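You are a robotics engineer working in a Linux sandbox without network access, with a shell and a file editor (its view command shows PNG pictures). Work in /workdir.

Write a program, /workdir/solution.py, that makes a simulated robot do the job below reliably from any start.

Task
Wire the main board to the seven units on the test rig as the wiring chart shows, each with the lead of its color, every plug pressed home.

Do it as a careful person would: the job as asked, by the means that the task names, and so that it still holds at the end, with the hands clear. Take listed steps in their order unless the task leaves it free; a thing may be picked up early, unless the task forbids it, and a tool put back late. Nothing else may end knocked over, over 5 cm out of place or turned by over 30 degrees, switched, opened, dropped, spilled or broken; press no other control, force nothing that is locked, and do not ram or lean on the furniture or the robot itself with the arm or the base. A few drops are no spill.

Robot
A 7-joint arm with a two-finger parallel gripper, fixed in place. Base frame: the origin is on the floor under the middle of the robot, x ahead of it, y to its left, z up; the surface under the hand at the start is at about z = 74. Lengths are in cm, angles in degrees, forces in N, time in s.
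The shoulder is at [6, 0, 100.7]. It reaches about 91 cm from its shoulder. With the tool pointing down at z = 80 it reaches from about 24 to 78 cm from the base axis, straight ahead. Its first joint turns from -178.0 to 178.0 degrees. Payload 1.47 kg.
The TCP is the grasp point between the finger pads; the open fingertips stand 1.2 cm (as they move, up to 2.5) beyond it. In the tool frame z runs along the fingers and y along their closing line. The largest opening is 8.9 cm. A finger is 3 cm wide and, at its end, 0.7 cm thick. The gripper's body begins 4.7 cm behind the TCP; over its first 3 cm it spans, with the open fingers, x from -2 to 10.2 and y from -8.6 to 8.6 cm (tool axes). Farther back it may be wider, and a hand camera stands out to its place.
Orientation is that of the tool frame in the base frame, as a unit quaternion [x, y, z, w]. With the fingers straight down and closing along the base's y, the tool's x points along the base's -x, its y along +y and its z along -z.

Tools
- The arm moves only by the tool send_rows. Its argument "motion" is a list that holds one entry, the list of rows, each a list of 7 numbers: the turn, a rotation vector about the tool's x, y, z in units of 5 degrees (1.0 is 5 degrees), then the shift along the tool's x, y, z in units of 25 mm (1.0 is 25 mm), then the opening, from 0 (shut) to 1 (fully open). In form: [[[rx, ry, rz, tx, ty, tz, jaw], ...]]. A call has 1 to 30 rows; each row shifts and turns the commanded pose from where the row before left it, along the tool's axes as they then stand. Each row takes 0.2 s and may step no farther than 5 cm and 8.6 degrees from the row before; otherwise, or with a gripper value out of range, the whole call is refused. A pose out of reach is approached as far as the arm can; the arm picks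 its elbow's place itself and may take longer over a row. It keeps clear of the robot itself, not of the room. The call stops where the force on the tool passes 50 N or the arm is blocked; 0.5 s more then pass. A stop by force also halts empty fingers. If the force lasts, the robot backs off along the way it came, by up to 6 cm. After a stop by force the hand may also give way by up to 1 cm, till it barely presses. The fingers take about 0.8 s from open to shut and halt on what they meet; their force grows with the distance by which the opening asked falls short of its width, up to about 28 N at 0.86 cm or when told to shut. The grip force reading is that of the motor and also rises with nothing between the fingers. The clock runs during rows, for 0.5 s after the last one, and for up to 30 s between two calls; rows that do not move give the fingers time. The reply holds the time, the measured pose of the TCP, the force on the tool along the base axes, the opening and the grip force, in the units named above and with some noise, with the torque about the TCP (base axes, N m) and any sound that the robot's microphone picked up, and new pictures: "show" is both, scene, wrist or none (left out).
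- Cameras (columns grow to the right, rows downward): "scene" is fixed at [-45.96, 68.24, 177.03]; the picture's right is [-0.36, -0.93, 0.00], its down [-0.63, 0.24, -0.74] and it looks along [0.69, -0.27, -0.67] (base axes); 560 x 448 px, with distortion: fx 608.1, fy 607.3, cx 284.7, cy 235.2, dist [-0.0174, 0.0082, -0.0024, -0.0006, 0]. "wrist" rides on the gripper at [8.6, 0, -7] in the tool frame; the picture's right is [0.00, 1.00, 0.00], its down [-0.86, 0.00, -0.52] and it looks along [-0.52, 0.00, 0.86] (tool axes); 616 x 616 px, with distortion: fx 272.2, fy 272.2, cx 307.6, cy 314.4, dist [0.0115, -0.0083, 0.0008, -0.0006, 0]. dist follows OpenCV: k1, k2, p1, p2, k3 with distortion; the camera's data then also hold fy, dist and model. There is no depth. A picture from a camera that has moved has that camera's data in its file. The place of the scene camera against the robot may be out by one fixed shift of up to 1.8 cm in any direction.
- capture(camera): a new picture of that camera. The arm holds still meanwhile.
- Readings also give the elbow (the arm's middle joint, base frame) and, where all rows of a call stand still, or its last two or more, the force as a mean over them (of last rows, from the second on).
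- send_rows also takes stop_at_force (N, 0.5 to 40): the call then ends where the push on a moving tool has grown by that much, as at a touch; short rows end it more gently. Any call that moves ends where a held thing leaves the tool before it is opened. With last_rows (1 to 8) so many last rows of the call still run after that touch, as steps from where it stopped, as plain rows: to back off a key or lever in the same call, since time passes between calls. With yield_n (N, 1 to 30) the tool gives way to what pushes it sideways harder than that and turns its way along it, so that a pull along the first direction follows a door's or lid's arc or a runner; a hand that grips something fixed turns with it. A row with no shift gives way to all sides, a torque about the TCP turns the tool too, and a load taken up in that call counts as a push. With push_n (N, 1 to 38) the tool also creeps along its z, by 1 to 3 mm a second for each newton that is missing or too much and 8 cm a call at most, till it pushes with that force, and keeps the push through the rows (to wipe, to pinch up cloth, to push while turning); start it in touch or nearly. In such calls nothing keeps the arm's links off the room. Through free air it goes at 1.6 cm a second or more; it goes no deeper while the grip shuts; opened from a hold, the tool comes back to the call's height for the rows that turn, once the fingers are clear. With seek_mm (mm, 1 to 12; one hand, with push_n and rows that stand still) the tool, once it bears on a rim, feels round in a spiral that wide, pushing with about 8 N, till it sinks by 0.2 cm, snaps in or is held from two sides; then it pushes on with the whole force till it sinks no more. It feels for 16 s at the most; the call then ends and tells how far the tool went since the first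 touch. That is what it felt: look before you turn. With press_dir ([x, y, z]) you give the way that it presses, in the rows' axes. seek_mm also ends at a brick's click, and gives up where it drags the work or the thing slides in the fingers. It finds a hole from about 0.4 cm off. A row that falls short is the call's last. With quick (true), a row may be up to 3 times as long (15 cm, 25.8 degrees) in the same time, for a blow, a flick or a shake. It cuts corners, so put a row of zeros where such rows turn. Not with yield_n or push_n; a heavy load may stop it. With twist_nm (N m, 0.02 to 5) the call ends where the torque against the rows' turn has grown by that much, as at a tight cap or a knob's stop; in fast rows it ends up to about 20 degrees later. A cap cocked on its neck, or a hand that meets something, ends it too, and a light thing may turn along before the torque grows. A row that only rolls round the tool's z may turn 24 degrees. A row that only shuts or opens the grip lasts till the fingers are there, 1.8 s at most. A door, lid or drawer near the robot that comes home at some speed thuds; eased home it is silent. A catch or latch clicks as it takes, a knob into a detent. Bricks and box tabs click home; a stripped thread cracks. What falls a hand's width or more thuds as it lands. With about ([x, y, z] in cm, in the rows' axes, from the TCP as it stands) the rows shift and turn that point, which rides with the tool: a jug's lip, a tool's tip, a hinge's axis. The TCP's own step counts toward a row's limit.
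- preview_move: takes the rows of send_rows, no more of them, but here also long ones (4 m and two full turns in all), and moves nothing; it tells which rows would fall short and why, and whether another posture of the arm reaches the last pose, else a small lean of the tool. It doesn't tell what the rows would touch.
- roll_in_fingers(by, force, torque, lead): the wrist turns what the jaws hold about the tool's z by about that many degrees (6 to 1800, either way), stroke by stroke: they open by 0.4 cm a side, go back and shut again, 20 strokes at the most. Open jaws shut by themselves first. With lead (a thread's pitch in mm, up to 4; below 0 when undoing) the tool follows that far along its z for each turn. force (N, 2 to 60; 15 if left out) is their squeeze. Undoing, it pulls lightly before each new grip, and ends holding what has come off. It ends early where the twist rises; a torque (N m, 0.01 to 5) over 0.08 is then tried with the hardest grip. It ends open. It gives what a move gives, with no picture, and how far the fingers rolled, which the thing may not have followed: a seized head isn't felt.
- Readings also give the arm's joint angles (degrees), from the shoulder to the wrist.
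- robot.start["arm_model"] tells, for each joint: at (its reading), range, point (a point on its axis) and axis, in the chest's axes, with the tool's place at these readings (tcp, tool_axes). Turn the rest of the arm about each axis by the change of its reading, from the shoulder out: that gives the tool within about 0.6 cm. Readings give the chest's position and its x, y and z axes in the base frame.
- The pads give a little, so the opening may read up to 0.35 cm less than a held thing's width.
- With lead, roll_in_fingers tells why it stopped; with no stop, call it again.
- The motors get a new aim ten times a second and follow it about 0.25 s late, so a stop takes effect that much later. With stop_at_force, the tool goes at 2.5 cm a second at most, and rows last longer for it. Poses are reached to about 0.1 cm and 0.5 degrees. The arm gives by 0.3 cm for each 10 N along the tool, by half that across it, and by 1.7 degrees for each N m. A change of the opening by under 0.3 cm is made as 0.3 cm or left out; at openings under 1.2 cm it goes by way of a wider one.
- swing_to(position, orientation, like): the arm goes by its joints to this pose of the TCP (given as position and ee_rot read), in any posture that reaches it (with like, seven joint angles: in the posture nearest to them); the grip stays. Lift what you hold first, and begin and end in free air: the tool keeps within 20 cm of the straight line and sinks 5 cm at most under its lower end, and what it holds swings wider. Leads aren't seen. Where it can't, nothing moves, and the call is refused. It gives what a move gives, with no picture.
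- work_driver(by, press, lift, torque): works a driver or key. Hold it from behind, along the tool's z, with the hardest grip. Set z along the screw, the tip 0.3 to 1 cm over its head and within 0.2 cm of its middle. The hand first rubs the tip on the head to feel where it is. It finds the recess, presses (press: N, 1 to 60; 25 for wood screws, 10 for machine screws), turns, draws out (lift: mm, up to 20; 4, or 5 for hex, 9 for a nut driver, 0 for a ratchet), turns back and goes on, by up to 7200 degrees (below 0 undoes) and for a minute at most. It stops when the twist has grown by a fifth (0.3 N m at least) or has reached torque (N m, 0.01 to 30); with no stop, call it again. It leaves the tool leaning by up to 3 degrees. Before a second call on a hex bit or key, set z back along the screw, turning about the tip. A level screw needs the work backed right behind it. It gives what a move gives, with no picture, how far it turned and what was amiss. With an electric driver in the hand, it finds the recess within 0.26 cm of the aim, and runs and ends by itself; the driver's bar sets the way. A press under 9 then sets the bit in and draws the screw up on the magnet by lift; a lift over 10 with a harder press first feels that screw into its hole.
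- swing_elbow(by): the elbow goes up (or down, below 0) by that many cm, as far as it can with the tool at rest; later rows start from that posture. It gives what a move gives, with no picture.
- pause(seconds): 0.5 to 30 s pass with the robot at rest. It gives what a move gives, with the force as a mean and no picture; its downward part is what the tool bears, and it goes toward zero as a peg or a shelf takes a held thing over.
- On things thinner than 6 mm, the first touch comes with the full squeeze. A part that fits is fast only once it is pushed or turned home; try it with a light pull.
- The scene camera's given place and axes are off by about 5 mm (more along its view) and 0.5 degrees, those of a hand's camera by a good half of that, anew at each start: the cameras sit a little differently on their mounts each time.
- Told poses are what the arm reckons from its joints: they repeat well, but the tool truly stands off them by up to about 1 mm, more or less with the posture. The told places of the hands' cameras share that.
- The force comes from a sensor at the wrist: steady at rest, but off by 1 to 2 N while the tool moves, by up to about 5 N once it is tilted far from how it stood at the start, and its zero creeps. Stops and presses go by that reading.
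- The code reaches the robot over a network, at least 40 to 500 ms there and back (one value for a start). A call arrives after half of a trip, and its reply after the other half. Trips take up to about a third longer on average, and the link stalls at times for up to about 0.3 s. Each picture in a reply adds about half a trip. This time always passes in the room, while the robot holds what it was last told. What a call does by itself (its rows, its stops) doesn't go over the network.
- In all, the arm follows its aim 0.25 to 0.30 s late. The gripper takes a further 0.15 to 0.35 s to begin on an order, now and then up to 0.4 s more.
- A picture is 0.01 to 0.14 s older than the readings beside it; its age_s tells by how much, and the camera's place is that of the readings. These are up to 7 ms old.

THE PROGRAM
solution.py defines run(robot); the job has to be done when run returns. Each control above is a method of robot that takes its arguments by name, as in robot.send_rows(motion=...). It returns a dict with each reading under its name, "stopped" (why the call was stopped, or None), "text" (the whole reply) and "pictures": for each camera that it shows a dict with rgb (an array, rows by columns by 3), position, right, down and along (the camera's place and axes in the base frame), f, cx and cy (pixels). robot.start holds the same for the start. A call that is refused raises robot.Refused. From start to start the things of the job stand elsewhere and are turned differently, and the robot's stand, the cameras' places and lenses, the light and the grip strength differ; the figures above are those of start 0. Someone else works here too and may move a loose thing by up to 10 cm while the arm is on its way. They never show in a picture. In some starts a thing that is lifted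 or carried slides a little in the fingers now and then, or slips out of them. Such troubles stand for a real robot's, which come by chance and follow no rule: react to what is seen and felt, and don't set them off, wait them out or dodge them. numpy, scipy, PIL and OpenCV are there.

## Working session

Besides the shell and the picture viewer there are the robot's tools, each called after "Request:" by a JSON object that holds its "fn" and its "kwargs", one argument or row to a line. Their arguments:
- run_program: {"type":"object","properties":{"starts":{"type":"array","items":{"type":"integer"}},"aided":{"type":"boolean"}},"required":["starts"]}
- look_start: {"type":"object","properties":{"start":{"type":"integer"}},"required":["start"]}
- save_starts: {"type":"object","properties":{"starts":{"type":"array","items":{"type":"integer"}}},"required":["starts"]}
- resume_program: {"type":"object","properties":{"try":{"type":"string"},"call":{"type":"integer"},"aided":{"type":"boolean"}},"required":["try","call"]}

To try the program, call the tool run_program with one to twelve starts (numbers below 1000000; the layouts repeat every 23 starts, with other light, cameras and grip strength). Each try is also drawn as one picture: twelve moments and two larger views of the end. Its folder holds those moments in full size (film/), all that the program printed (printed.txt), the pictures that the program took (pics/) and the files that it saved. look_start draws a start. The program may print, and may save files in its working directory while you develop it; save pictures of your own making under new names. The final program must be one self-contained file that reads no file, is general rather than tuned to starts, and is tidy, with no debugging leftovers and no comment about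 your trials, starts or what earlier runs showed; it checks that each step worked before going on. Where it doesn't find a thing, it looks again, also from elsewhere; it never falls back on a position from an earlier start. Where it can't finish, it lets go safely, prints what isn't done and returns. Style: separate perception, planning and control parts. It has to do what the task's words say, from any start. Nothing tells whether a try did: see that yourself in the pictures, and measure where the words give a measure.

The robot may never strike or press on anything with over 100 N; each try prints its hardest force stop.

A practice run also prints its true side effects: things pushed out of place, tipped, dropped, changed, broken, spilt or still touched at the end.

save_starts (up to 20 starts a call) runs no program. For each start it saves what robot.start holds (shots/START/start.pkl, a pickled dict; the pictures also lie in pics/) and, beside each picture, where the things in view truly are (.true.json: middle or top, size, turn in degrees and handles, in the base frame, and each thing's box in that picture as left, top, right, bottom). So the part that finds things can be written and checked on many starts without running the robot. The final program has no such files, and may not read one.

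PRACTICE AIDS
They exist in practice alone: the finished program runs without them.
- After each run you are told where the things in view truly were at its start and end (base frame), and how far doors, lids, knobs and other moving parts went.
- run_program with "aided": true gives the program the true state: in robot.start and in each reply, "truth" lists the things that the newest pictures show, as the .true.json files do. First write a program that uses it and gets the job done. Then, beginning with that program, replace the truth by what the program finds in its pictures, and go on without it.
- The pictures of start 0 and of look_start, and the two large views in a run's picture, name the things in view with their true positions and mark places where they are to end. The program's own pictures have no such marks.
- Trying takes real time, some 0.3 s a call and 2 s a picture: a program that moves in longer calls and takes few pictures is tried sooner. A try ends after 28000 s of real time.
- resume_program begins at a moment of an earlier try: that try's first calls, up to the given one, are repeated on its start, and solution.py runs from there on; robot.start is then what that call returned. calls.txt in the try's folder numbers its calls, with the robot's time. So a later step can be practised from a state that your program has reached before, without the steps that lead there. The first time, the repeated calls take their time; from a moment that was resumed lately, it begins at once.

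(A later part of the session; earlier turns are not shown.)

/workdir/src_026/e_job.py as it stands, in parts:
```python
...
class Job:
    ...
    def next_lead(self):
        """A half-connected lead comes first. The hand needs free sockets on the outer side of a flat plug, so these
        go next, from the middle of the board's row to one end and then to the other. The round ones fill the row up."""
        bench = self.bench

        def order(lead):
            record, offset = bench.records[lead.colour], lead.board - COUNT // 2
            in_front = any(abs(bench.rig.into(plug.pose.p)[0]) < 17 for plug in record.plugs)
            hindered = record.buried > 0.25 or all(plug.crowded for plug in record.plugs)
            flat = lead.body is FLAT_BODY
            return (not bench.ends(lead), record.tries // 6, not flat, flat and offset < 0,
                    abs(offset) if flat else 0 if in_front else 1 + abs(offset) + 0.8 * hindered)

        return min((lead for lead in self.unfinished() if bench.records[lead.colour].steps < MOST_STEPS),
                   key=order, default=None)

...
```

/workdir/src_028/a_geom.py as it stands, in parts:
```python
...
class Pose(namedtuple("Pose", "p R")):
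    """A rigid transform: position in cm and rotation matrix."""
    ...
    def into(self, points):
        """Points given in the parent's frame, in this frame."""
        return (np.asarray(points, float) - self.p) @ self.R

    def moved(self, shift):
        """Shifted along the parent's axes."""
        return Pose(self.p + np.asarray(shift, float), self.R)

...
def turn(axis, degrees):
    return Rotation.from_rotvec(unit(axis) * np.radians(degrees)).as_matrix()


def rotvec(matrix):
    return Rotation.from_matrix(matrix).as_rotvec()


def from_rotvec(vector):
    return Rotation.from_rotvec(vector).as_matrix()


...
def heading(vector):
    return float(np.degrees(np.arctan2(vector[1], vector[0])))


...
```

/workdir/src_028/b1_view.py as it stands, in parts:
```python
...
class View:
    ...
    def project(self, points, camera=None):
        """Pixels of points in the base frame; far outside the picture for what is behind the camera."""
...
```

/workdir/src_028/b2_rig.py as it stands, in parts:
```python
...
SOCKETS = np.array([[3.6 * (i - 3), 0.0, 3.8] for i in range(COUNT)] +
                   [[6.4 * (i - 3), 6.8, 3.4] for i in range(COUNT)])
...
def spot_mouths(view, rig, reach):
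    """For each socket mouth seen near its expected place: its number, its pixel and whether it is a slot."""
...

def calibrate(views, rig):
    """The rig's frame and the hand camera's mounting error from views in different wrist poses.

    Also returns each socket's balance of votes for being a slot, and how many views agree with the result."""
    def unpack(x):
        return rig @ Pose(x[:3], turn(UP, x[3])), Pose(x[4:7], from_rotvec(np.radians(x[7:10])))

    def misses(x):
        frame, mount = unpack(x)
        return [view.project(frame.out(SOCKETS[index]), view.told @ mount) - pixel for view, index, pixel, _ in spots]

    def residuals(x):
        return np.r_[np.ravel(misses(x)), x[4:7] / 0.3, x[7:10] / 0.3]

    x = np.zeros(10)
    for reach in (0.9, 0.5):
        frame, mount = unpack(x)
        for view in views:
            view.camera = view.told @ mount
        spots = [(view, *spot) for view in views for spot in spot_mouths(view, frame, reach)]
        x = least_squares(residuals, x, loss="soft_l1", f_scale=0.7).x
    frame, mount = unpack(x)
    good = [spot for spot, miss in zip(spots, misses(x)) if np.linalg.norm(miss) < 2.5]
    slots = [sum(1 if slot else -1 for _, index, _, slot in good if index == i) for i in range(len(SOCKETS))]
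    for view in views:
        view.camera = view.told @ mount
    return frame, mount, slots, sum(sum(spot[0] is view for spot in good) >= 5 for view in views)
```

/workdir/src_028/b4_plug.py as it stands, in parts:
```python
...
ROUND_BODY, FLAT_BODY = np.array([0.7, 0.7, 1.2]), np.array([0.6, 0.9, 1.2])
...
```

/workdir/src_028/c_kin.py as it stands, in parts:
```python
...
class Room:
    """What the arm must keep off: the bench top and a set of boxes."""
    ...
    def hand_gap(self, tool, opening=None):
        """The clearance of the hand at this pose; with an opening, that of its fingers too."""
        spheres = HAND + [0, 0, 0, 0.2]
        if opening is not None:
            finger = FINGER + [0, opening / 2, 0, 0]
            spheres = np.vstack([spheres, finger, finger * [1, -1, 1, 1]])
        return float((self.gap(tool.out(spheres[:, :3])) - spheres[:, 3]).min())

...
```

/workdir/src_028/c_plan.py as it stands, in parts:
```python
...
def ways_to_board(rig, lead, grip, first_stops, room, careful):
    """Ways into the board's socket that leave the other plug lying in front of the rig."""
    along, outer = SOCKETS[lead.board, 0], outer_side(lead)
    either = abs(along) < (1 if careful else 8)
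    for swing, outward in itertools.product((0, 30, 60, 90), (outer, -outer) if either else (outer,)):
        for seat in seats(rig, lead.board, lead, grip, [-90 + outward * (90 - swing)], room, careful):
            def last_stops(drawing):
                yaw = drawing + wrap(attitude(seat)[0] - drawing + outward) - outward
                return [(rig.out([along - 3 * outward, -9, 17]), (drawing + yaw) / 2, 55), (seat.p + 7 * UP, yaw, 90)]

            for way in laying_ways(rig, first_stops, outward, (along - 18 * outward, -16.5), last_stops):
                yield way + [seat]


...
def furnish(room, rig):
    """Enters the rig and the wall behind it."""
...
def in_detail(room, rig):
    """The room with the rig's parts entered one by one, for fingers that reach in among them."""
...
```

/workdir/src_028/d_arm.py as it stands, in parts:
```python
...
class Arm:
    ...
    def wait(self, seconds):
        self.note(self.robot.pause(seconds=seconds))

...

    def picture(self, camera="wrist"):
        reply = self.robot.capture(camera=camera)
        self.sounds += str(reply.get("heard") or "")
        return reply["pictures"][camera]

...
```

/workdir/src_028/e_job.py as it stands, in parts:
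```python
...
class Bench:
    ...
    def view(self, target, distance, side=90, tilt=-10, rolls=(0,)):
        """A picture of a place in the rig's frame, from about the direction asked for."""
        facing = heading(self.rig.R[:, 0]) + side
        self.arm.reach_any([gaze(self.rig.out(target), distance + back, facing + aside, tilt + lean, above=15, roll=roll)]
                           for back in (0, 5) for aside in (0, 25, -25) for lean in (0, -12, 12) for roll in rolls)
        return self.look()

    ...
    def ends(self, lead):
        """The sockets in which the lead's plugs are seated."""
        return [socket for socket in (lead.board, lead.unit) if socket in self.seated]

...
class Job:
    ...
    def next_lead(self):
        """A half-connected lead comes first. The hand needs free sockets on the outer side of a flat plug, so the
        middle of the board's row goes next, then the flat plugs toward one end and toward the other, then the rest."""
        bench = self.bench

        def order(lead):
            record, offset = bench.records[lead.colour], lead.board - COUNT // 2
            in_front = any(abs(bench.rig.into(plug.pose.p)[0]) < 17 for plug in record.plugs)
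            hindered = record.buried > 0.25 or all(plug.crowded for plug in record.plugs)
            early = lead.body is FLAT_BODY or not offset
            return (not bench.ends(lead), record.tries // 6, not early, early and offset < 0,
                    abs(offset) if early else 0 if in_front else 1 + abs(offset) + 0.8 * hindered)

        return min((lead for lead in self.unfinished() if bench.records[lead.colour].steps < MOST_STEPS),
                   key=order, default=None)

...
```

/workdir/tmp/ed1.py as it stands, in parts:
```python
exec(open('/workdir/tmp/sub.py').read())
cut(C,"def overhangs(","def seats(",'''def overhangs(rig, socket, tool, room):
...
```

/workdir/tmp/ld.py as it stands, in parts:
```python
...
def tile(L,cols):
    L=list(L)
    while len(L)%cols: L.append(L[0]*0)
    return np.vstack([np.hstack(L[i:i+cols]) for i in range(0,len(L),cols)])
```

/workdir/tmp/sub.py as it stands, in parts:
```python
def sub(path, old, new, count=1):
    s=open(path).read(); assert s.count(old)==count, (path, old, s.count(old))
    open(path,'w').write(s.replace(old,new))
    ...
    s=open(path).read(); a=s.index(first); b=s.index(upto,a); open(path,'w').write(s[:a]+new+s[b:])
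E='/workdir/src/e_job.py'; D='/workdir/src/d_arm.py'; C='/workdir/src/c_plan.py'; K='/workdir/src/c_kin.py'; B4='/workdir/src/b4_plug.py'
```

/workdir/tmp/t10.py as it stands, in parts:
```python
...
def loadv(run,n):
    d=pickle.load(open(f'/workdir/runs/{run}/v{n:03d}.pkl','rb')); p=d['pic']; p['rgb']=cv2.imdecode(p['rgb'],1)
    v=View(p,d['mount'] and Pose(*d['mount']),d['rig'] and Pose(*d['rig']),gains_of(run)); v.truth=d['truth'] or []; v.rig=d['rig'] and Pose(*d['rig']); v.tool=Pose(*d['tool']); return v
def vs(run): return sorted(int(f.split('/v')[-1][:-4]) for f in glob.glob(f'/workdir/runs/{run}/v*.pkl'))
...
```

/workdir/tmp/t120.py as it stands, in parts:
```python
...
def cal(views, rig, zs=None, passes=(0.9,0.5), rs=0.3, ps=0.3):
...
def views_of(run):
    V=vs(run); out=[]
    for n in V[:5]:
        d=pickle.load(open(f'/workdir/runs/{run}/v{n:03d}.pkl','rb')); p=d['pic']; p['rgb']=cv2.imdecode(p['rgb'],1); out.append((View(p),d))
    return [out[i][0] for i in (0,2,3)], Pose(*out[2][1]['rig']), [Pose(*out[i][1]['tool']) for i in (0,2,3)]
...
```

Request:
{"fn": "run_program", "kwargs": {
  "starts": [71],
  "aided": true
}}

```text
start 71: the program crashed; ended at 39 s after 42 calls; force stops 0; side effects: none; picture: runs/030_start71/film.png
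truly, at the start (base frame, cm): red lead middle [51.7, -40.1, 74.3]; red plug middle [37.4, -40.8, 74.7], turned -88.0 degrees; red plug middle [66.0, -39.6, 74.7], turned -88.0 degrees; blue lead middle [52.8, 21.8, 74.3]; blue plug middle [38.6, 20.4, 74.7], turned -85.0 degrees; blue plug middle [67.1, 23.1, 74.7], turned -85.0 degrees; white lead middle [46.7, 17.9, 74.3]; white plug middle [32.6, 15.6, 74.6], turned -81.0 degrees; white plug middle [60.8, 20.0, 74.6], turned -81.0 degrees; yellow lead middle [44.5, -34.2, 74.3]; yellow plug middle [30.2, -32.7, 74.7], turned -96.0 degrees; yellow plug middle [58.7, -35.9, 74.7], turned -96.0 degrees; purple lead middle [45.3, -51.4, 74.3]; purple plug middle [31.3, -48.3, 74.6], turned -103.0 degrees; purple plug middle [59.2, -54.7, 74.6], turned -103.0 degrees; orange lead middle [41.1, 27.3, 74.3]
truly, at the end (base frame, cm): red lead middle [51.7, -40.1, 74.3]; red plug middle [37.4, -40.8, 74.7], turned -88.0 degrees; red plug middle [66.0, -39.6, 74.7], turned -88.0 degrees; blue lead middle [52.8, 21.8, 74.3]; blue plug middle [38.6, 20.4, 74.7], turned -85.0 degrees; blue plug middle [67.1, 23.1, 74.7], turned -85.0 degrees; white lead middle [46.7, 17.9, 74.3]; white plug middle [32.6, 15.6, 74.6], turned -81.0 degrees; white plug middle [60.8, 20.0, 74.6], turned -81.0 degrees; yellow lead middle [44.5, -34.2, 74.3]; yellow plug middle [30.2, -32.7, 74.7], turned -96.0 degrees; yellow plug middle [58.7, -35.9, 74.7], turned -96.0 degrees; purple lead middle [45.3, -51.4, 74.3]; purple plug middle [31.3, -48.3, 74.6], turned -103.0 degrees; orange lead middle [41.1, 27.3, 74.3]; orange plug middle [26.8, 27.7, 74.7], turned -92.0 degrees
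m [ 0.02   0.001 -0.01 ] [0.023 0.04  0.021] rel [ 8.54  -0.049 -7.023] px None 0.069
2 t None arm [ 0.027  0.02  -0.008] [0. 0. 0.] cam [ 0.01   0.001 -0.01 ] [0.023 0.04  0.018] rel [ 8.54  -0.059 -7.023] px None 0.084
3 t None arm [ 0.027  0.02  -0.008] [0. 0. 0.] cam [ 0.01   0.001 -0.01 ] [0.023 0.04  0.018] rel [ 8.54  -0.059 -7.023] px None 0.079
0 t None arm [0. 0. 0.] [0. 0. 0.] cam [0. 0. 0.] [0. 0. 0.] rel [ 8.504 -0.05  -7.072] px None 0.085
1 t None arm [-0.05  -0.03   0.002] [0. 0. 0.] cam [-0.01   0.022  0.003] [ 0.036 -0.034  0.006] rel [ 8.534 -0.03  -7.083] px None 0.093
2 t None arm [-0.05  -0.03   0.002] [0. 0. 0.] cam [-0.01   0.019 -0.007] [ 0.042 -0.034  0.006] rel [ 8.542 -0.03  -7.09 ] px None 0.092
3 t None arm [-0.05  -0.03   0.002] [0. 0. 0.] cam [-0.01   0.022  0.003] [ 0.042 -0.034  0.006] rel [ 8.534 -0.03  -7.083] px None 0.1
0 t None arm [0. 0. 0.] [0. 0. 0.] cam [0. 0. 0.] [0. 0. 0.] rel [ 8.585  0.055 -6.969] px [0. 0.] 0.069
1 t None arm [-0.038  0.     0.016] [0. 0. 0.] cam [0.01  0.023 0.019] [ 0.029 -0.029 -0.046] rel [ 8.594  0.065 -6.981] px [ 0.841 -0.257] 0.098
2 t None arm [-0.036  0.     0.026] [0. 0. 0.] cam [0.01  0.023 0.019] [ 0.032 -0.029 -0.046] rel [ 8.592  0.065 -6.991] px [ 0.839 -0.235] 0.082
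3 t None arm [-0.036  0.     0.026] [0. 0. 0.] cam [0.01  0.023 0.019] [ 0.032 -0.029 -0.046] rel [ 8.592  0.065 -6.991] px [ 0.839 -0.235] 0.077
0 t None arm [0. 0. 0.] [0. 0. 0.] cam [0. 0. 0.] [0. 0. 0.] rel [ 8.725  0.042 -6.963] px [0. 0.] 0.099
1 t None arm [0.021 0.    0.007] [ 0.009 -0.114  0.114] cam [-0.01   0.005 -0.022] [-0.073 -0.041 -0.019] rel [ 8.697  0.013 -7.009] px [ 0.172 -0.35 ] 0.094
2 t None arm [0.021 0.    0.007] [ 0.009 -0.114  0.114] cam [-0.01   0.005 -0.022] [-0.073 -0.043 -0.014] rel [ 8.697  0.013 -7.009] px [ 0.175 -0.357] 0.079
3 t None arm [0.021 0.    0.007] [ 0.009 -0.114  0.114] cam [-0.01  -0.001 -0.014] [-0.071 -0.043 -0.014] rel [ 8.698  0.013 -6.999] px [ 0.29  -0.295] 0.074
Traceback (most recent call last):
  File "solution.py", line 2016, in run
    b.survey(job.start_views,0)
    ~~~~~~~~^^^^^^^^^^^^^^^^^^^
  File "solution.py", line 1472, in survey
    raise Setback("the views of the sockets disagree")
<run_path>.Setback: the views of the sockets disagree
```

```bash
cd /workdir; cat > tmp/t123.py <<'E'
exec(open('/workdir/tmp/t120.py').read().split("if __name__")[0])
for run in sys.argv[1:]:
    views,rig,T=views_of(run); f,m,st,spots,M=cal(views,rig); s=f'{run} told {np.sqrt(np.mean(M**2)):.2f} z {f.p[2]:.2f}'
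    rel=np.array([t.into(v.told.p) for v,t in zip(views,T)]); s+=' rel '+str((rel-[8.6,0,-7]).ravel())
    for v,t in zip(views,T): v.told=Pose(t.out([8.6,0,-7]),v.told.R)
    f,m,st,spots,M=cal(views,rig); print(s,f'| from tcp {np.sqrt(np.mean(M**2)):.2f} z {f.p[2]:.2f}')
E
python tmp/t123.py $(ls runs | grep -E '^02[78]')
```

```text
027_start35 told 0.13 z 73.98 rel [ 0.04  0.04 -0.01  0.07 -0.08 -0.01 -0.06 -0.01 -0.01] | from tcp 0.14 z 74.14
027_start36 told 0.17 z 74.05 rel [ 0.06  0.07  0.05  0.09 -0.08  0.04 -0.02 -0.07 -0.  ] | from tcp 0.15 z 74.10
027_start37 told 0.13 z 74.05 rel [ 0.1  -0.01  0.05  0.02 -0.04  0.01 -0.01 -0.    0.09] | from tcp 0.19 z 73.96
027_start38 told 0.30 z 74.01 rel [-0.05 -0.06  0.05 -0.04 -0.    0.08  0.04  0.09  0.04] | from tcp 0.27 z 74.19
027_start39 told 0.20 z 74.03 rel [ 0.01  0.08  0.04  0.12  0.03  0.01 -0.04 -0.03  0.06] | from tcp 0.30 z 74.11
027_start40 told 0.15 z 74.07 rel [ 0.06  0.03  0.07  0.06 -0.05  0.09 -0.05 -0.05  0.01] | from tcp 0.21 z 74.08
027_start41 told 0.18 z 74.14 rel [-0.06  0.   -0.03  0.03  0.14  0.12  0.13  0.01  0.05] | from tcp 0.15 z 74.13
027_start42 told 0.33 z 74.04 rel [-0.    0.11 -0.06  0.03  0.01  0.04  0.12 -0.07  0.08] | from tcp 0.29 z 73.99
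027_start43 told 0.28 z 74.12 rel [-0.02  0.07  0.    0.11  0.07  0.07  0.08 -0.06  0.1 ] | from tcp 0.27 z 74.17
027_start44 told 0.16 z 73.94 rel [-0.03  0.06 -0.04  0.07  0.03 -0.02  0.09 -0.03  0.03] | from tcp 0.30 z 73.99
027_start45 told 0.20 z 74.23 rel [ 0.1  -0.01  0.12  0.02 -0.1   0.02 -0.09 -0.05  0.02] | from tcp 0.23 z 74.16
027_start69 told 0.21 z 73.88 rel [ 0.    0.07  0.02  0.16 -0.02  0.02  0.01 -0.11  0.  ] | from tcp 0.14 z 73.99
028_start70 told 0.22 z 74.05 rel [ 0.12 -0.05  0.04 -0.04 -0.04 -0.02 -0.04  0.06  0.05] | from tcp 0.24 z 73.93
028_start71 told 1.06 z 73.52 rel [-0.03 -0.04 -0.03 -0.03  0.09  0.01  0.13  0.03  0.04] | from tcp 1.15 z 73.45
028_start72 told 0.19 z 73.84 rel [ 0.05 -0.07 -0.03  0.02 -0.05 -0.05  0.04  0.06  0.01] | from tcp 0.12 z 73.95
028_start73 told 0.16 z 74.03 rel [-0.03  0.06  0.01  0.06  0.08  0.02  0.12 -0.12  0.04] | from tcp 0.21 z 73.89
028_start74 told 0.13 z 73.99 rel [ 0.08 -0.1   0.04 -0.05 -0.1   0.06 -0.03  0.    0.02] | from tcp 0.18 z 73.93
028_start76 told 0.43 z 74.27 rel [-0.03  0.13  0.02  0.17  0.1   0.19  0.07 -0.13  0.02] | from tcp 0.71 z 74.25
028_start77 told 0.17 z 74.01 rel [ 0.02  0.08  0.03  0.11  0.    0.02  0.05 -0.1   0.01] | from tcp 0.16 z 73.99
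028_start78 told 0.10 z 74.09 rel [ 0.04 -0.07  0.   -0.04  0.04  0.13  0.05  0.04  0.08] | from tcp 0.19 z 74.01
028_start79 told 0.24 z 74.09 rel [ 0.09  0.    0.02 -0.04  0.03  0.19 -0.05  0.01  0.08] | from tcp 0.29 z 73.93
028_start80 told 0.16 z 73.99 rel [-0.09 -0.02  0.08  0.19  0.07  0.06  0.08 -0.01  0.02] | from tcp 0.45 z 74.31
028_start92 told 0.14 z 74.05 rel [-0.06 -0.16  0.06 -0.05  0.02 -0.04  0.09  0.08  0.09] | from tcp 0.33 z 74.12
028_start98 told 0.40 z 74.10 rel [-0.07 -0.01  0.05  0.05  0.03  0.15  0.05 -0.07  0.12] | from tcp 0.42 z 74.16
```

```bash
cd /workdir; cat > tmp/t124.py <<'E'
exec(open('/workdir/tmp/t120.py').read().split("if __name__")[0])
for run in sys.argv[1:]:
    views,rig,T=views_of(run); f,m,st,spots,M=cal(views,rig); K=views[0].matrix.copy()
    def mis(x):
        frame,mount=f @ Pose(x[:3], turn(UP, x[3])), Pose(x[4:7], from_rotvec(np.radians(x[7:10])))
        for v in views: v.matrix=K+np.array([[x[10],0,x[11]],[0,x[10],x[12]],[0,0,0]])
        return np.ravel([view.project(frame.out(SOCKETS[index]), view.told @ mount) - pixel for view, index, pixel, _ in spots])
    for name,w in (('fixed',(1e3,1e3,1e3)),('f',(0.01,1e3,1e3)),('all',(0.01,0.01,0.01))):
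        r=least_squares(lambda x:np.r_[mis(x),x[4:10]*0.05,x[10:]*w],np.zeros(13)); x=r.x
        print(run,name,'rms %.2f'%np.sqrt(np.mean(mis(x)**2)),f.out(x[:3]),x[3].round(2),x[4:7],x[7:10],x[10:])
    # each view by itself
    for v in views:
        v.matrix=K; S=[s for s in spots if s[0] is v]
        g=lambda x:np.ravel([v.project(f.out(SOCKETS[i]), v.told @ Pose(x[:3], from_rotvec(np.radians(x[3:])))) - p for _,i,p,_ in S])
        r=least_squares(g,np.zeros(6)); print('   view rms %.2f'%np.sqrt(np.mean(r.fun**2)),r.x, 'base shift',v.told.R@r.x[:3],v.told.R@r.x[3:])
E
python tmp/t124.py 028_start71 028_start76 028_start98 028_start74 027_start42
```

```text
028_start71 fixed rms 1.03 [44.62 -8.87 73.51] 0.95 [-0.45 -0.03  0.79] [-0.73  1.36 -0.95] [-0. -0.  0.]
028_start71 f rms 1.02 [44.62 -8.86 73.54] 0.95 [-0.43 -0.02  0.88] [-0.75  1.33 -0.96] [-1.58 -0.   -0.  ]
028_start71 all rms 1.01 [44.62 -8.9  73.56] 1.35 [-0.56 -0.03  0.91] [-0.55  1.31 -1.32] [-1.82 -2.35 -1.2 ]
   view rms 0.10 [-0.15  0.33  0.94  0.2   0.71 -0.25] base shift [-0.39  0.15 -0.91] [-0.7  -0.2   0.29]
   view rms 0.21 [-0.34  0.44  0.76  0.09  0.58 -0.37] base shift [ 0.34  0.83 -0.3 ] [-0.09  0.2   0.65]
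   view rms 0.06 [ 0.02  0.15  0.74 -0.19  0.1  -0.47] base shift [ 0.59  0.02 -0.48] [-0.22 -0.19  0.42]
028_start76 fixed rms 0.41 [54.62 -9.13 74.28] -0.55 [0.15 0.28 0.31] [ 0.26 -0.41  0.42] [ 0. -0.  0.]
028_start76 f rms 0.40 [54.62 -9.13 74.25] -0.55 [0.13 0.27 0.23] [ 0.27 -0.38  0.43] [ 1.49 -0.    0.  ]
028_start76 all rms 0.35 [54.62 -9.14 74.24] -0.45 [ 0.09  0.43 -0.29] [-0.54 -0.37  0.34] [ 6.53 -0.67  5.9 ]
   view rms 0.08 [ 0.04  0.17  0.37  0.06 -0.1   0.02] base shift [-0.19 -0.04 -0.36] [ 0.1  -0.06 -0.03]
   view rms 0.06 [-0.    0.17  0.35  0.11  0.18  0.11] base shift [ 0.    0.35 -0.16] [-0.11  0.21  0.03]
   view rms 0.12 [-0.07  0.31  0.25  0.24  0.22  0.13] base shift [ 0.4  -0.07  0.01] [0.25 0.24 0.05]
028_start98 fixed rms 0.38 [ 49.58 -14.    74.08] -0.41 [-0.09  0.07  0.39] [-0.32 -0.22  0.53] [ 0.  0. -0.]
028_start98 f rms 0.31 [ 49.59 -14.02  74.02] -0.31 [-0.12  0.06  0.17] [-0.29 -0.14  0.45] [3.8 0.  0. ]
028_start98 all rms 0.30 [ 49.59 -14.01  74.01] -0.36 [-0.1   0.11 -0.03] [-0.63 -0.14  0.49] [5.71 0.32 2.39]
   view rms 0.06 [-0.22  0.18  0.5   0.03  0.09  0.18] base shift [-0.21  0.22 -0.48] [-0.1  -0.03 -0.18]
   view rms 0.06 [-0.13  0.13  0.33 -0.2   0.05  0.18] base shift [ 0.13  0.31 -0.18] [ 0.2   0.15 -0.11]
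   view rms 0.16 [-0.18  0.13  0.36 -0.25  0.08  0.25] base shift [ 0.33 -0.18 -0.2 ] [ 0.22 -0.25 -0.15]
028_start74 fixed rms 0.12 [ 54.77 -18.97  73.98] 0.01 [ 0.25 -0.02  0.24] [-0.15  0.19  0.04] [-0. -0.  0.]
028_start74 f rms 0.11 [ 54.77 -18.97  73.99] 0.04 [ 0.25 -0.01  0.28] [-0.14  0.2   0.01] [-0.67 -0.   -0.  ]
028_start74 all rms 0.10 [ 54.77 -18.98  73.99] 0.18 [ 0.2  -0.03  0.33] [-0.    0.21 -0.11] [-1.18 -0.77 -0.9 ]
   view rms 0.09 [ 0.27  0.    0.21 -0.12  0.17  0.04] base shift [-0.02 -0.27 -0.21] [-0.18  0.12 -0.03]
   view rms 0.03 [ 0.22 -0.03  0.23 -0.21  0.25  0.06] base shift [-0.22  0.13 -0.19] [0.21 0.23 0.12]
   view rms 0.09 [ 0.26  0.01  0.24 -0.08  0.15  0.05] base shift [ 0.16  0.26 -0.18] [ 0.15 -0.08  0.06]
027_start42 fixed rms 0.30 [ 49.64 -19.09  74.05] -0.51 [-0.25 -0.01 -0.69] [-0.16 -0.24  0.65] [0. 0. 0.]
027_start42 f rms 0.29 [ 49.64 -19.09  74.03] -0.48 [-0.27 -0.   -0.8 ] [-0.12 -0.21  0.63] [1.71 0.   0.  ]
027_start42 all rms 0.26 [ 49.64 -19.09  74.02] -0.54 [-0.24  0.1  -1.17] [-0.71 -0.21  0.67] [5.16 0.39 4.06]
   view rms 0.07 [-0.31  0.13 -0.56  0.26 -0.05  0.18] base shift [-0.1   0.31  0.56] [ 0.04 -0.26 -0.18]
   view rms 0.13 [-0.17 -0.07 -0.7  -0.25 -0.25  0.04] base shift [ 0.17 -0.51  0.49] [ 0.25 -0.16 -0.19]
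   view rms 0.14 [-0.35  0.14 -0.7   0.17  0.09  0.27] base shift [-0.34 -0.35  0.63] [ 0.25  0.17 -0.15]
```

```bash
cd /workdir; cat > tmp/t125.py <<'E'
exec(open('/workdir/tmp/t120.py').read().split("if __name__")[0])
def cal2(views, rig, spots, px=0.2, ps=(0.25,0.25,0.5), rs=0.25, zs=0.04, vs_=0.06, vr=0):
    def unpack(x):
        return rig @ Pose(x[:3], turn(UP, x[3])), Pose(x[4:7], from_rotvec(np.radians(x[7:10])))
    def misses(x):
        frame, mount = unpack(x)
        C={id(v):Pose(v.told.p+x[10+3*i:13+3*i],from_rotvec(np.radians(x[19+3*i:22+3*i]))@v.told.R)@mount for i,v in enumerate(views)}
        return [view.project(frame.out(SOCKETS[index]), C[id(view)]) - pixel for view, index, pixel, _ in spots]
    def residuals(x):
        return np.r_[np.ravel(misses(x))/px, x[4:7] / ps, x[7:10] / rs, (unpack(x)[0].p[2]-74)/zs, x[10:19]/vs_, x[19:]/max(vr,1e-3)]
    x = least_squares(residuals, np.zeros(28), loss="soft_l1", f_scale=2.5).x
    return *unpack(x),x[10:19],np.array(misses(x))
runs=[r for r in sorted(os.listdir('/workdir/runs')) if r[:3] in ('023','024','025','027','028') and len(vs(r))>5]
E={}
for run in runs:
    try: views,rig,T=views_of(run)
    except Exception as e: continue
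    if abs(heading(rig.R[:,0])+90)>3: continue
    f,m,st,spots,M=cal(views,rig)
    def err(f): return np.r_[f.p-[44.75+5*round((f.p[0]-44.75)/5),-9+5*round((f.p[1]+9)/5),74],heading(f.R[:,0])+90]
    E.setdefault('old',[]).append(err(f)); f1=cal(views,rig,0.05)[0]; E.setdefault('z',[]).append(err(f1))
    for name,k in (('new',{}),('rot',dict(vr=0.08)),('rot2',dict(vr=0.15,vs_=0.08))):
        f2,m2,d,M2=cal2(views,rig,spots,**k); E.setdefault(name,[]).append(err(f2))
        if run[-2:] in('71','76','98'): print(run,name,err(f2),m2.p,np.degrees(rotvec(m2.R)),d,np.sqrt(np.mean(M2**2)).round(2))
for k,v in E.items(): v=np.array(v); print(k,len(v),'mean',v.mean(0).round(3).tolist(),'sd',v.std(0).round(3).tolist(),'max',abs(v-v.mean(0)).max(0))
E
python tmp/t125.py
```

```text
028_start71 new [-0.27  0.15 -0.01  0.89] [-0.13  0.47  0.38] [-0.04  0.71 -0.95] [ 0.05 -0.09 -0.06  0.04  0.17  0.11 -0.11 -0.04 -0.01] 0.19
028_start71 rot [-0.27  0.11 -0.01  0.44] [-0.11  0.48  0.37] [ 0.    0.5  -0.55] [ 0.03 -0.07 -0.08  0.05  0.1   0.11 -0.09 -0.02 -0.  ] 0.15
028_start71 rot2 [-0.25  0.08 -0.    0.04] [-0.09  0.47  0.36] [ 0.01  0.3  -0.2 ] [ 0.02 -0.06 -0.09  0.05  0.07  0.12 -0.07 -0.01 -0.01] 0.14
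028_start76 new [-0.06 -0.13  0.01 -0.18] [-0.02  0.09  0.55] [ 0.11 -0.05  0.38] [-0.02  0.03 -0.07  0.   -0.06 -0.05  0.01  0.03  0.1 ] 0.1
028_start76 rot [-0.07 -0.12  0.01 -0.08] [-0.01  0.09  0.55] [ 0.1  -0.02  0.28] [-0.01  0.02 -0.07  0.   -0.04 -0.04  0.    0.02  0.1 ] 0.1
028_start76 rot2 [-0.07 -0.11  0.01  0.01] [-0.01  0.09  0.55] [0.1  0.02 0.18] [-0.01  0.01 -0.07  0.   -0.03 -0.05  0.    0.02  0.1 ] 0.09
028_start98 new [-0.15 -0.03  0.01 -0.17] [-0.18  0.09  0.47] [-0.18  0.07  0.21] [ 0.01  0.04 -0.08 -0.02 -0.05  0.03  0.01  0.01  0.03] 0.13
028_start98 rot [-0.14 -0.03  0.01 -0.09] [-0.19  0.09  0.47] [-0.17  0.1   0.14] [ 0.    0.03 -0.08 -0.01 -0.04  0.04  0.01  0.01  0.02] 0.11
028_start98 rot2 [-0.13 -0.02  0.01 -0.05] [-0.19  0.1   0.48] [-0.14  0.11  0.09] [-0.    0.03 -0.09 -0.   -0.04  0.04  0.01  0.01  0.02] 0.11
old 45 mean [-0.046, 0.006, 0.027, -0.036] sd [0.074, 0.088, 0.114, 0.145] max [0.15 0.19 0.5  0.43]
z 45 mean [-0.043, 0.009, 0.014, -0.051] sd [0.077, 0.088, 0.046, 0.148] max [0.2  0.2  0.15 0.44]
new 45 mean [-0.042, 0.013, 0.002, -0.078] sd [0.077, 0.081, 0.005, 0.25] max [0.23 0.17 0.01 0.97]
rot 45 mean [-0.047, 0.012, 0.003, -0.061] sd [0.074, 0.077, 0.005, 0.157] max [0.22 0.17 0.01 0.5 ]
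rot2 45 mean [-0.05, 0.014, 0.002, -0.053] sd [0.071, 0.075, 0.004, 0.117] max [0.2  0.17 0.01 0.37]
```

```bash
cd /workdir; sed -n '/^class Room/,/^class Planner/p' src/c_kin.py; grep -n "^HAND\|^FINGER" -A12 src/c_kin.py | head -50; cat > tmp/t126.py <<'E'
exec(open('/workdir/tmp/t10.py').read())
for run in ('71','74','77','80','98','72','76'):
    run='028_start'+run; V=vs(run); a,b=loadv(run,V[-2]),loadv(run,V[-1]); r=a.rig
    room=Room(); furnish(room,r); room=in_detail(room,r)
    g=a.tool.moved(-2.4*UP)
    print(run,r.into(b.tool.p),'short',r.R.T@(b.tool.p-g.p),'z',r.R.T@b.tool.R[:,2],'gap',[ (k,round(Room({k:v}).hand_gap(b.tool,3.0),2)) for k,v in room.boxes.items() if Room({k:v}).hand_gap(b.tool,3.0)<1])
E
python tmp/t126.py
```

```text
class Room:
    """What the arm must keep off: the bench top and a set of boxes."""

    def __init__(self, boxes=()):
        self.boxes = dict(boxes)

    def put(self, name, frame, low, high):
        low, high = np.array(low, float), np.array(high, float)
        self.boxes[name] = (Pose(frame.out((low + high) / 2), frame.R), (high - low) / 2)

    def box_gap(self, points):
        gap = np.full(points.shape[:-1], np.inf)
        for frame, half in self.boxes.values():
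            beyond = np.abs(frame.into(points)) - half
            gap = np.minimum(gap, np.linalg.norm(np.maximum(beyond, 0), axis=-1) + np.minimum(beyond.max(axis=-1), 0))
        return gap

    def gap(self, points):
        return np.minimum(points[..., 2] - BENCH_Z, self.box_gap(points))

    def hand_gap(self, tool, opening=None):
        """The clearance of the hand at this pose; with an opening, that of its fingers too."""
        spheres = HAND + [0, 0, 0, 0.2]
        if opening is not None:
            finger = FINGER + [0, opening / 2, 0, 0]
            spheres = np.vstack([spheres, finger, finger * [1, -1, 1, 1]])
        return float((self.gap(tool.out(spheres[:, :3])) - spheres[:, 3]).min())

    def plugs(self):
        """The room with only the seated plugs in it, which go by their sockets' numbers."""
        return Room({name: box for name, box in self.boxes.items() if name in range(len(SOCKETS))})


class Planner:
5:HAND = np.array([[0, 0, -25, 4.2], [0, 0, -20, 4.0], [0, 0, -15, 4.0], [0, 2.3, -10.5, 3.2], [0, -2.3, -10.5, 3.2],
6-                 [0, 3.4, -6.3, 2.2], [0, -3.4, -6.3, 2.2], [0, 0, -6.5, 2.2], [9.0, 0, -7.8, 2.2], [6.0, 0, -10.0, 1.2]])
7-# Spheres that cover one finger; y counts outward from its pad.
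8:FINGER = np.array([[x, 0.35, z, 0.35] for x in (-1.2, -0.4, 0.4, 1.2) for z in (2.15, 1.3, 0.4)] +
9-                  [[x, y, z, r] for x in (-0.8, 0.8) for y, z, r in ((0.7, -0.8, 0.7), (1.0, -2.2, 0.9), (2.0, -3.8, 1.3))])
10:FINGER_REACH, FINGER_WIDTH = 2.45, 3.0
11-SHOULDER = np.array([6.0, 0.0, 100.7])
12-MAST = np.array([-8.0, 21.5])       # where a post rises from the robot's stand
13-
14-
15-class Kinematics:
16-    """The arm's model; every method works on a batch of postures (degrees)."""
17-
18-    def __init__(self, start):
19-        model = start["arm_model"]
20-        chest = Pose(np.array(start["chest position"], float), np.array(start["chest axes"], float).T)
21-        self.zero = np.array(model["at"], float)
22-        self.low, self.high = np.array(model["range"], float).T
028_start71 [-14.68  -9.11   3.79] short [-0.01  0.14  0.74] z [ 0.   -0.88 -0.47] gap [('plate', 0.88), ('board', 0.88), ('wall', 0.88), ('labels', 0.88), (('capacitors', -6.2), 0.88), (('capacitors', 6.2), 0.88), (('socket', 0), 0.88), (('socket', 1), 0.88), (('socket', 2), 0.88), (('socket', 3), 0.88), (('socket', 4), 0.88), (('socket', 5), 0.88), (('socket', 6), 0.88), (('socket', 7), 0.88), (('unit', 7), 0.88), (('socket', 8), 0.88), (('unit', 8), 0.88), (('socket', 9), 0.88), (('unit', 9), 0.88), (('socket', 10), 0.88), (('unit', 10), 0.88), (('socket', 11), 0.88), (('unit', 11), 0.88), (('socket', 12), 0.88), (('unit', 12), 0.88), (('socket', 13), 0.88), (('unit', 13), 0.88)]
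028_start74 [-15.27  -7.64   3.19] short [-0.03 -0.05  0.41] z [ 0.05 -0.83 -0.56] gap [('plate', 0.62), ('board', 0.43), ('wall', 0.62), ('labels', 0.62), (('capacitors', -6.2), 0.62), (('capacitors', 6.2), 0.62), (('socket', 0), 0.62), (('socket', 1), 0.62), (('socket', 2), 0.62), (('socket', 3), 0.62), (('socket', 4), 0.62), (('socket', 5), 0.62), (('socket', 6), 0.62), (('socket', 7), 0.62), (('unit', 7), 0.62), (('socket', 8), 0.62), (('unit', 8), 0.62), (('socket', 9), 0.62), (('unit', 9), 0.62), (('socket', 10), 0.62), (('unit', 10), 0.62), (('socket', 11), 0.62), (('unit', 11), 0.62), (('socket', 12), 0.62), (('unit', 12), 0.62), (('socket', 13), 0.62), (('unit', 13), 0.62)]
028_start77 [14.94 -7.41  3.3 ] short [-0.12  0.04  0.4 ] z [-0.06 -0.77 -0.64] gap [('plate', 0.45), ('board', 0.14), ('wall', 0.66), ('labels', 0.66), (('capacitors', -6.2), 0.66), (('capacitors', 6.2), 0.66), (('socket', 0), 0.66), (('socket', 1), 0.66), (('socket', 2), 0.66), (('socket', 3), 0.66), (('socket', 4), 0.66), (('socket', 5), 0.66), (('socket', 6), 0.66), (('socket', 7), 0.66), (('unit', 7), 0.66), (('socket', 8), 0.66), (('unit', 8), 0.66), (('socket', 9), 0.66), (('unit', 9), 0.66), (('socket', 10), 0.66), (('unit', 10), 0.66), (('socket', 11), 0.66), (('unit', 11), 0.66), (('socket', 12), 0.66), (('unit', 12), 0.66), (('socket', 13), 0.66), (('unit', 13), 0.66)]
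028_start80 [-15.06  -8.91   3.12] short [ 0.15 -0.06  0.44] z [-0.01 -0.88 -0.48] gap [('plate', 0.68), ('board', 0.68), ('wall', 0.68), ('labels', 0.68), (('capacitors', -6.2), 0.68), (('capacitors', 6.2), 0.68), (('socket', 0), 0.68), (('socket', 1), 0.68), (('socket', 2), 0.68), (('socket', 3), 0.68), (('socket', 4), 0.68), (('socket', 5), 0.68), (('socket', 6), 0.68), (('socket', 7), 0.68), (('unit', 7), 0.68), (('socket', 8), 0.68), (('unit', 8), 0.68), (('socket', 9), 0.68), (('unit', 9), 0.68), (('socket', 10), 0.68), (('unit', 10), 0.68), (('socket', 11), 0.68), (('unit', 11), 0.68), (('socket', 12), 0.68), (('unit', 12), 0.68), (('socket', 13), 0.68), (('unit', 13), 0.68)]
028_start98 [14.84 -7.3   3.28] short [ 0.   -0.06  0.17] z [-0.08 -0.83 -0.56] gap [('plate', 0.49), ('board', 0.1), ('wall', 0.83), ('labels', 0.83), (('capacitors', -6.2), 0.83), (('capacitors', 6.2), 0.83), (('socket', 0), 0.83), (('socket', 1), 0.83), (('socket', 2), 0.83), (('socket', 3), 0.83), (('socket', 4), 0.83), (('socket', 5), 0.83), (('socket', 6), 0.64), (('socket', 7), 0.83), (('unit', 7), 0.83), (('socket', 8), 0.83), (('unit', 8), 0.83), (('socket', 9), 0.83), (('unit', 9), 0.83), (('socket', 10), 0.83), (('unit', 10), 0.83), (('socket', 11), 0.83), (('unit', 11), 0.83), (('socket', 12), 0.83), (('unit', 12), 0.83), (('socket', 13), 0.83), (('unit', 13), 0.83)]
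028_start72 [ 4.82 -8.23  4.49] short [0.19 0.3  0.92] z [-0.24 -0.52 -0.82] gap []
028_start76 [ 3.76 -8.31  4.4 ] short [0.13 0.19 0.99] z [-0.66  0.   -0.75] gap [('board', 0.21)]
```

```bash
cd /workdir; cat tmp/sub.py; python - <<'E'
exec(open('/workdir/tmp/sub.py').read())
E_='/workdir/src/e_job.py'
sub(E_,'''        """A half-connected lead comes first. The hand needs free sockets on the outer side of a flat plug, so the
        middle of the board's row goes next, then the flat plugs toward one end and toward the other, then the rest."""''',
'''        """A half-connected lead comes first. The hand needs free sockets on the outer side of a flat plug, so these
        go next, from the middle of the board's row to one end and then to the other. The round ones fill the row up."""''')
sub(E_,'''            early = lead.body is FLAT_BODY or not offset
            return (not bench.ends(lead), record.tries // 6, not early, early and offset < 0,
                    abs(offset) if early else 0 if in_front else 1 + abs(offset) + 0.8 * hindered)''',
'''            flat = lead.body is FLAT_BODY
            return (not bench.ends(lead), record.tries // 6, not flat, flat and offset < 0,
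                    abs(offset) if flat else 0 if in_front else 1 + abs(offset) + 0.8 * hindered)''')
sub('/workdir/src/c_plan.py','either = abs(along) < (1 if careful else 8)','either = abs(along) < 8 and not careful')
sub('/workdir/src/d_arm.py','''    def picture(self, camera="wrist"):
''','''    def picture(self, camera="wrist"):
        """A picture, taken once the arm has come to rest."""
        self.wait(0.5)
''')
s=open('/workdir/src/b2_rig.py').read()
s=s[:s.index('def calibrate')]+'''def calibrate(views, rig):
    """The rig's frame and the hand camera's mounting error from views in different wrist poses.

    Each view's told pose is allowed a small error of its own. Also returns each socket's balance of votes for being
    a slot, and how many views agree with the result."""
    spreads = np.r_[0.25, 0.25, 0.5, 0.25, 0.25, 0.25, np.tile([0.08] * 3 + [0.15] * 3, len(views))]    # cm, degrees

    def apply(x):
        mount, *errors = (Pose(part[:3], from_rotvec(np.radians(part[3:]))) for part in x[4:].reshape(-1, 6))
        for view, error in zip(views, errors):
            view.camera = view.told @ mount @ error
        return rig @ Pose(x[:3], turn(UP, x[3])), mount

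    def residuals(x):
        frame, _ = apply(x)
        misses = [view.project(frame.out(SOCKETS[index])) - pixel for view, index, pixel, _ in spots]
        return np.r_[np.ravel(misses) / 0.2, x[4:] / spreads, (frame.p[2] - BENCH_Z) / 0.04]

    x = np.zeros(4 + len(spreads))
    frame, mount = apply(x)
    for reach in (0.9, 0.5):
        spots = [(view, *spot) for view in views for spot in spot_mouths(view, frame, reach)]
        x = least_squares(residuals, x, loss="soft_l1", f_scale=2.5).x
        frame, mount = apply(x)
    good = [(view, index, slot) for view, index, pixel, slot in spots
            if np.linalg.norm(view.project(frame.out(SOCKETS[index]), view.told @ mount) - pixel) < 5]
    slots = [sum(1 if slot else -1 for _, index, slot in good if index == i) for i in range(len(SOCKETS))]
    return frame, mount, slots, sum(sum(spot[0] is view for spot in good) >= 5 for view in views)
'''
open('/workdir/src/b2_rig.py','w').write(s)
E
cat > tmp/t127.py <<'E'
exec(open('/workdir/tmp/t120.py').read().split("if __name__")[0])
runs=[r for r in sorted(os.listdir('/workdir/runs')) if r[:3] in ('023','024','025','027','028') and len(vs(r))>5]
E=[];rng=np.random.default_rng(0)
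for run in runs:
    try: views,rig,T=views_of(run)
    except Exception as e: continue
    t=time.time(); f,m,sl,ag=calibrate(views,rig)
    if abs(heading(rig.R[:,0])+90)<3: E.append(np.r_[f.p-[44.75+5*round((f.p[0]-44.75)/5),-9+5*round((f.p[1]+9)/5),74],heading(f.R[:,0])+90])
    flat=[int(sl[j]+sl[7+u]>0) for c,_,j,u in W]
    if ag<3 or flat!=[w[1] for w in W] or run[-2:] in ('71','76'): print(run,ag,sl,f.p,m.p,time.time()-t)
v=np.array(E); print(len(v),v.mean(0),v.std(0),abs(v-v.mean(0)).max(0))
E
python tmp/t127.py; cat tmp/fake.py
```

```text
def sub(path, old, new, count=1):
    s=open(path).read(); assert s.count(old)==count, (path, old, s.count(old))
    open(path,'w').write(s.replace(old,new))
def cut(path, first, upto, new=''):
    s=open(path).read(); a=s.index(first); b=s.index(upto,a); open(path,'w').write(s[:a]+new+s[b:])
E='/workdir/src/e_job.py'; D='/workdir/src/d_arm.py'; C='/workdir/src/c_plan.py'; K='/workdir/src/c_kin.py'; B4='/workdir/src/b4_plug.py'
028_start71 3 [-3, -3, 3, -1, 3, 3, -3, -2, -3, 2, -1, 2, -2, 1] [44.5  -8.92 74.  ] [-0.09  0.46  0.35] 0.4858822822570801
028_start76 3 [-3, -3, 3, -2, 3, 3, -3, 0, -2, 2, -1, 2, -2, 0] [54.68 -9.12 74.01] [-0.01  0.09  0.55] 0.4138064384460449
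45 [-0.05  0.01  0.   -0.05] [0.07 0.08 0.   0.12] [0.2  0.17 0.01 0.38]
import sys,glob,pickle,json,time
for _f in sorted(glob.glob('/workdir/src/[a-e]*.py')): exec(open(_f).read())
np.set_printoptions(precision=1,suppress=True,linewidth=220)
W=[('blue',0,0,1),('red',0,1,0),('purple',1,2,4),('yellow',0,3,3),('white',1,4,2),('green',1,5,6),('orange',0,6,5)]
LEADS=[Lead(c,FLAT_BODY if f else ROUND_BODY,j,7+u) for c,f,j,u in W]
class Fake:
    class Refused(Exception): pass
    def __init__(s,st): s.start=st; s.k=Kinematics(st); s.q=np.array(st['joint angles']); s.t=0; s.w=8.9; s.nsw=0; s.maxq4=0
    def pose(s): p,R=s.k.forward(s.q[None])[:2]; return Pose(p[0],R[0])
    def rep(s):
        P=s.pose(); return {'position':P.p,'ee_rot':Rotation.from_matrix(P.R).as_quat(),'joint angles':s.q,'ft_force':np.zeros(3),'width':s.w,'stopped':None,'heard':'snap','text':''}
    def pause(s,seconds): s.t+=seconds; return s.rep()
    def preview_move(s,motion): return {'text':''}
    def send_rows(s,motion,**k):
        P=s.pose()
        for r in motion[0]:
            P=P@Pose(np.array(r[3:6])*2.5,from_rotvec(np.radians(np.array(r[:3])*5))); s.q=s.k.inverse(P,s.q[None],4)[0][0]; s.t+=.2
        s.t+=.8; s.w=max(r[6]*8.9,s.grip); return s.rep()
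    def swing_to(s,position,orientation,like):
        s.t+=1.3+np.abs(s.q-like).max()/55; s.q=np.array(like); s.nsw+=1; s.maxq4=max(s.maxq4,like[3]); return s.rep()
def layout(k,rng):
    st=pickle.load(open(f'/workdir/shots/{k}/start.pkl','rb')); v=View(st['pictures']['scene']); rig,_=locate_board(v); ch,sc=locate_chart(v,rig)
    t=json.load(open(glob.glob(f'/workdir/shots/{k}/pics/*scene*.true.json')[0])); t=t if isinstance(t,list) else t.get('things',t)
    loose={}
    for l in LEADS:
        P=[np.array(x['centre']) for x in t if x['name']==l.colour+' plug']
        if len(P)<2:
            u=-rng.uniform(28,48); v0=rng.uniform(-17,2); P=[rig.out([u,v0,.7]),rig.out([u+rng.normal(0,3),v0+28.4,.7])]
        loose[l.colour]=[Pose(a,plug_axes(heading(a-b)+rng.normal(0,6))) for a,b in (P,P[::-1])]
    return st,rig,ch,loose
def survey(s,*a):
    s.rig=T[1]; furnish(s.room,s.rig); put_chart(s.room,T[2],3.0)
    s.view([0, 3, 3.7], 24, tilt=-12); s.view([0, 22, 13], 36, tilt=-35); [s.view([0, 3, 3.7], 22, side, 25) for side in (0, -90)]
    put_chart(s.room,T[2],.3); s.leads=LEADS
    for c,P in T[3].items(): s.records[c].plugs=[Sighting(p,False) for p in P]
def scan(s,spot):
    s.view([*spot,0],39,tilt=-18)
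    for c,P in T[3].items(): s.records[c].plugs=[Sighting(p,False) for p in P]
def inspect(s,lead,place,side,reach):
    way=s.arm.reach_any(stereo_ways(place,side)); s.arm.move(way[1:])
    if lead.board in s.seated:
        place=s.rig.out(np.r_[s.rig.into(place)[:2],1])
        r=rng; pitch=r.uniform(0,30); P=Pose(place+[r.normal(0,1.5),r.normal(0,1.5),0],plug_axes(heading(place-s.seated[lead.board].p)+r.normal(0,20),pitch,r.uniform(0,180) if pitch>12 else 90*r.integers(2)))
        return P.moved(-UP*hover(lead,P))
    P=min(T[3][lead.colour],key=lambda p:np.linalg.norm(p.p-place)); return P.moved(-UP*hover(lead,P))
Bench.survey,Bench.scan,Bench.inspect=survey,scan,inspect
_shut,_carry=Hand.confirm,Hand.carry
def shut(s,lead,grip,t): f.grip=s.arm.width=grip.width; s.lead=lead; _shut(s,lead,grip,t)
def carry(s,ways):
    e=_carry(s,ways); l=s.lead; grip=s.grip
    if e.p[2]<77: T[3][l.colour]=[e.moved([0,0,-.15]),e.at([0,0,-28]).turned([1,0,0],180).moved([0,0,-.15])]
    out.append(f"{l.colour[:3]}{'B' if l.board in s.bench.seated else 'A' if e.p[2]>77 else 'R'}:{np.degrees(np.arctan2(grip.hold.R[2,2],-grip.hold.R[0,2])):.0f}/{wrap(attitude(s.bench.rig.inverse()@e)[0]):.0f}"); return e
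Hand.confirm,Hand.carry=shut,carry
follow_plug=lambda v,l,p,w:p
Bench.look=lambda s:None
spot_mouths=lambda *a:[]
presence=lambda *a:1
_ts=Hand.take_seated
def ts(s,lead,k,w): _ts(s,lead,k,w); g=s.grip; out.append(f"P{k}:{np.degrees(np.arctan2(g.hold.R[2,2],-g.hold.R[0,2])):.0f}/{wrap(attitude(s.bench.rig.inverse()@g.plug)[0]):.0f}")
Hand.take_seated=ts
_lg=Bench.view
def lg(s,t,d,*a,**k):
    _lg(s,t,d,*a,**k)
    if 'rolls' in k : c=s.rig.inverse()@s.arm.pose; out.append(f"{c.out(CAMERA).round().astype(int)}")
Bench.view=lg
if __name__=='__main__':
  for k in map(int,sys.argv[1:]):
    rng=np.random.default_rng(k); T=layout(k%23,rng); f=Fake(T[0]); f.grip=0; j=Job(f); t=time.time(); out=[]
    try: j.work()
    except Setback as e: print('!!',e)
    print(k,'seated',len(j.bench.seated),f'sim {f.t:.0f} real {time.time()-t:.0f} swings {f.nsw} q4 {f.maxq4:.0f}',' '.join(out),flush=True)
```

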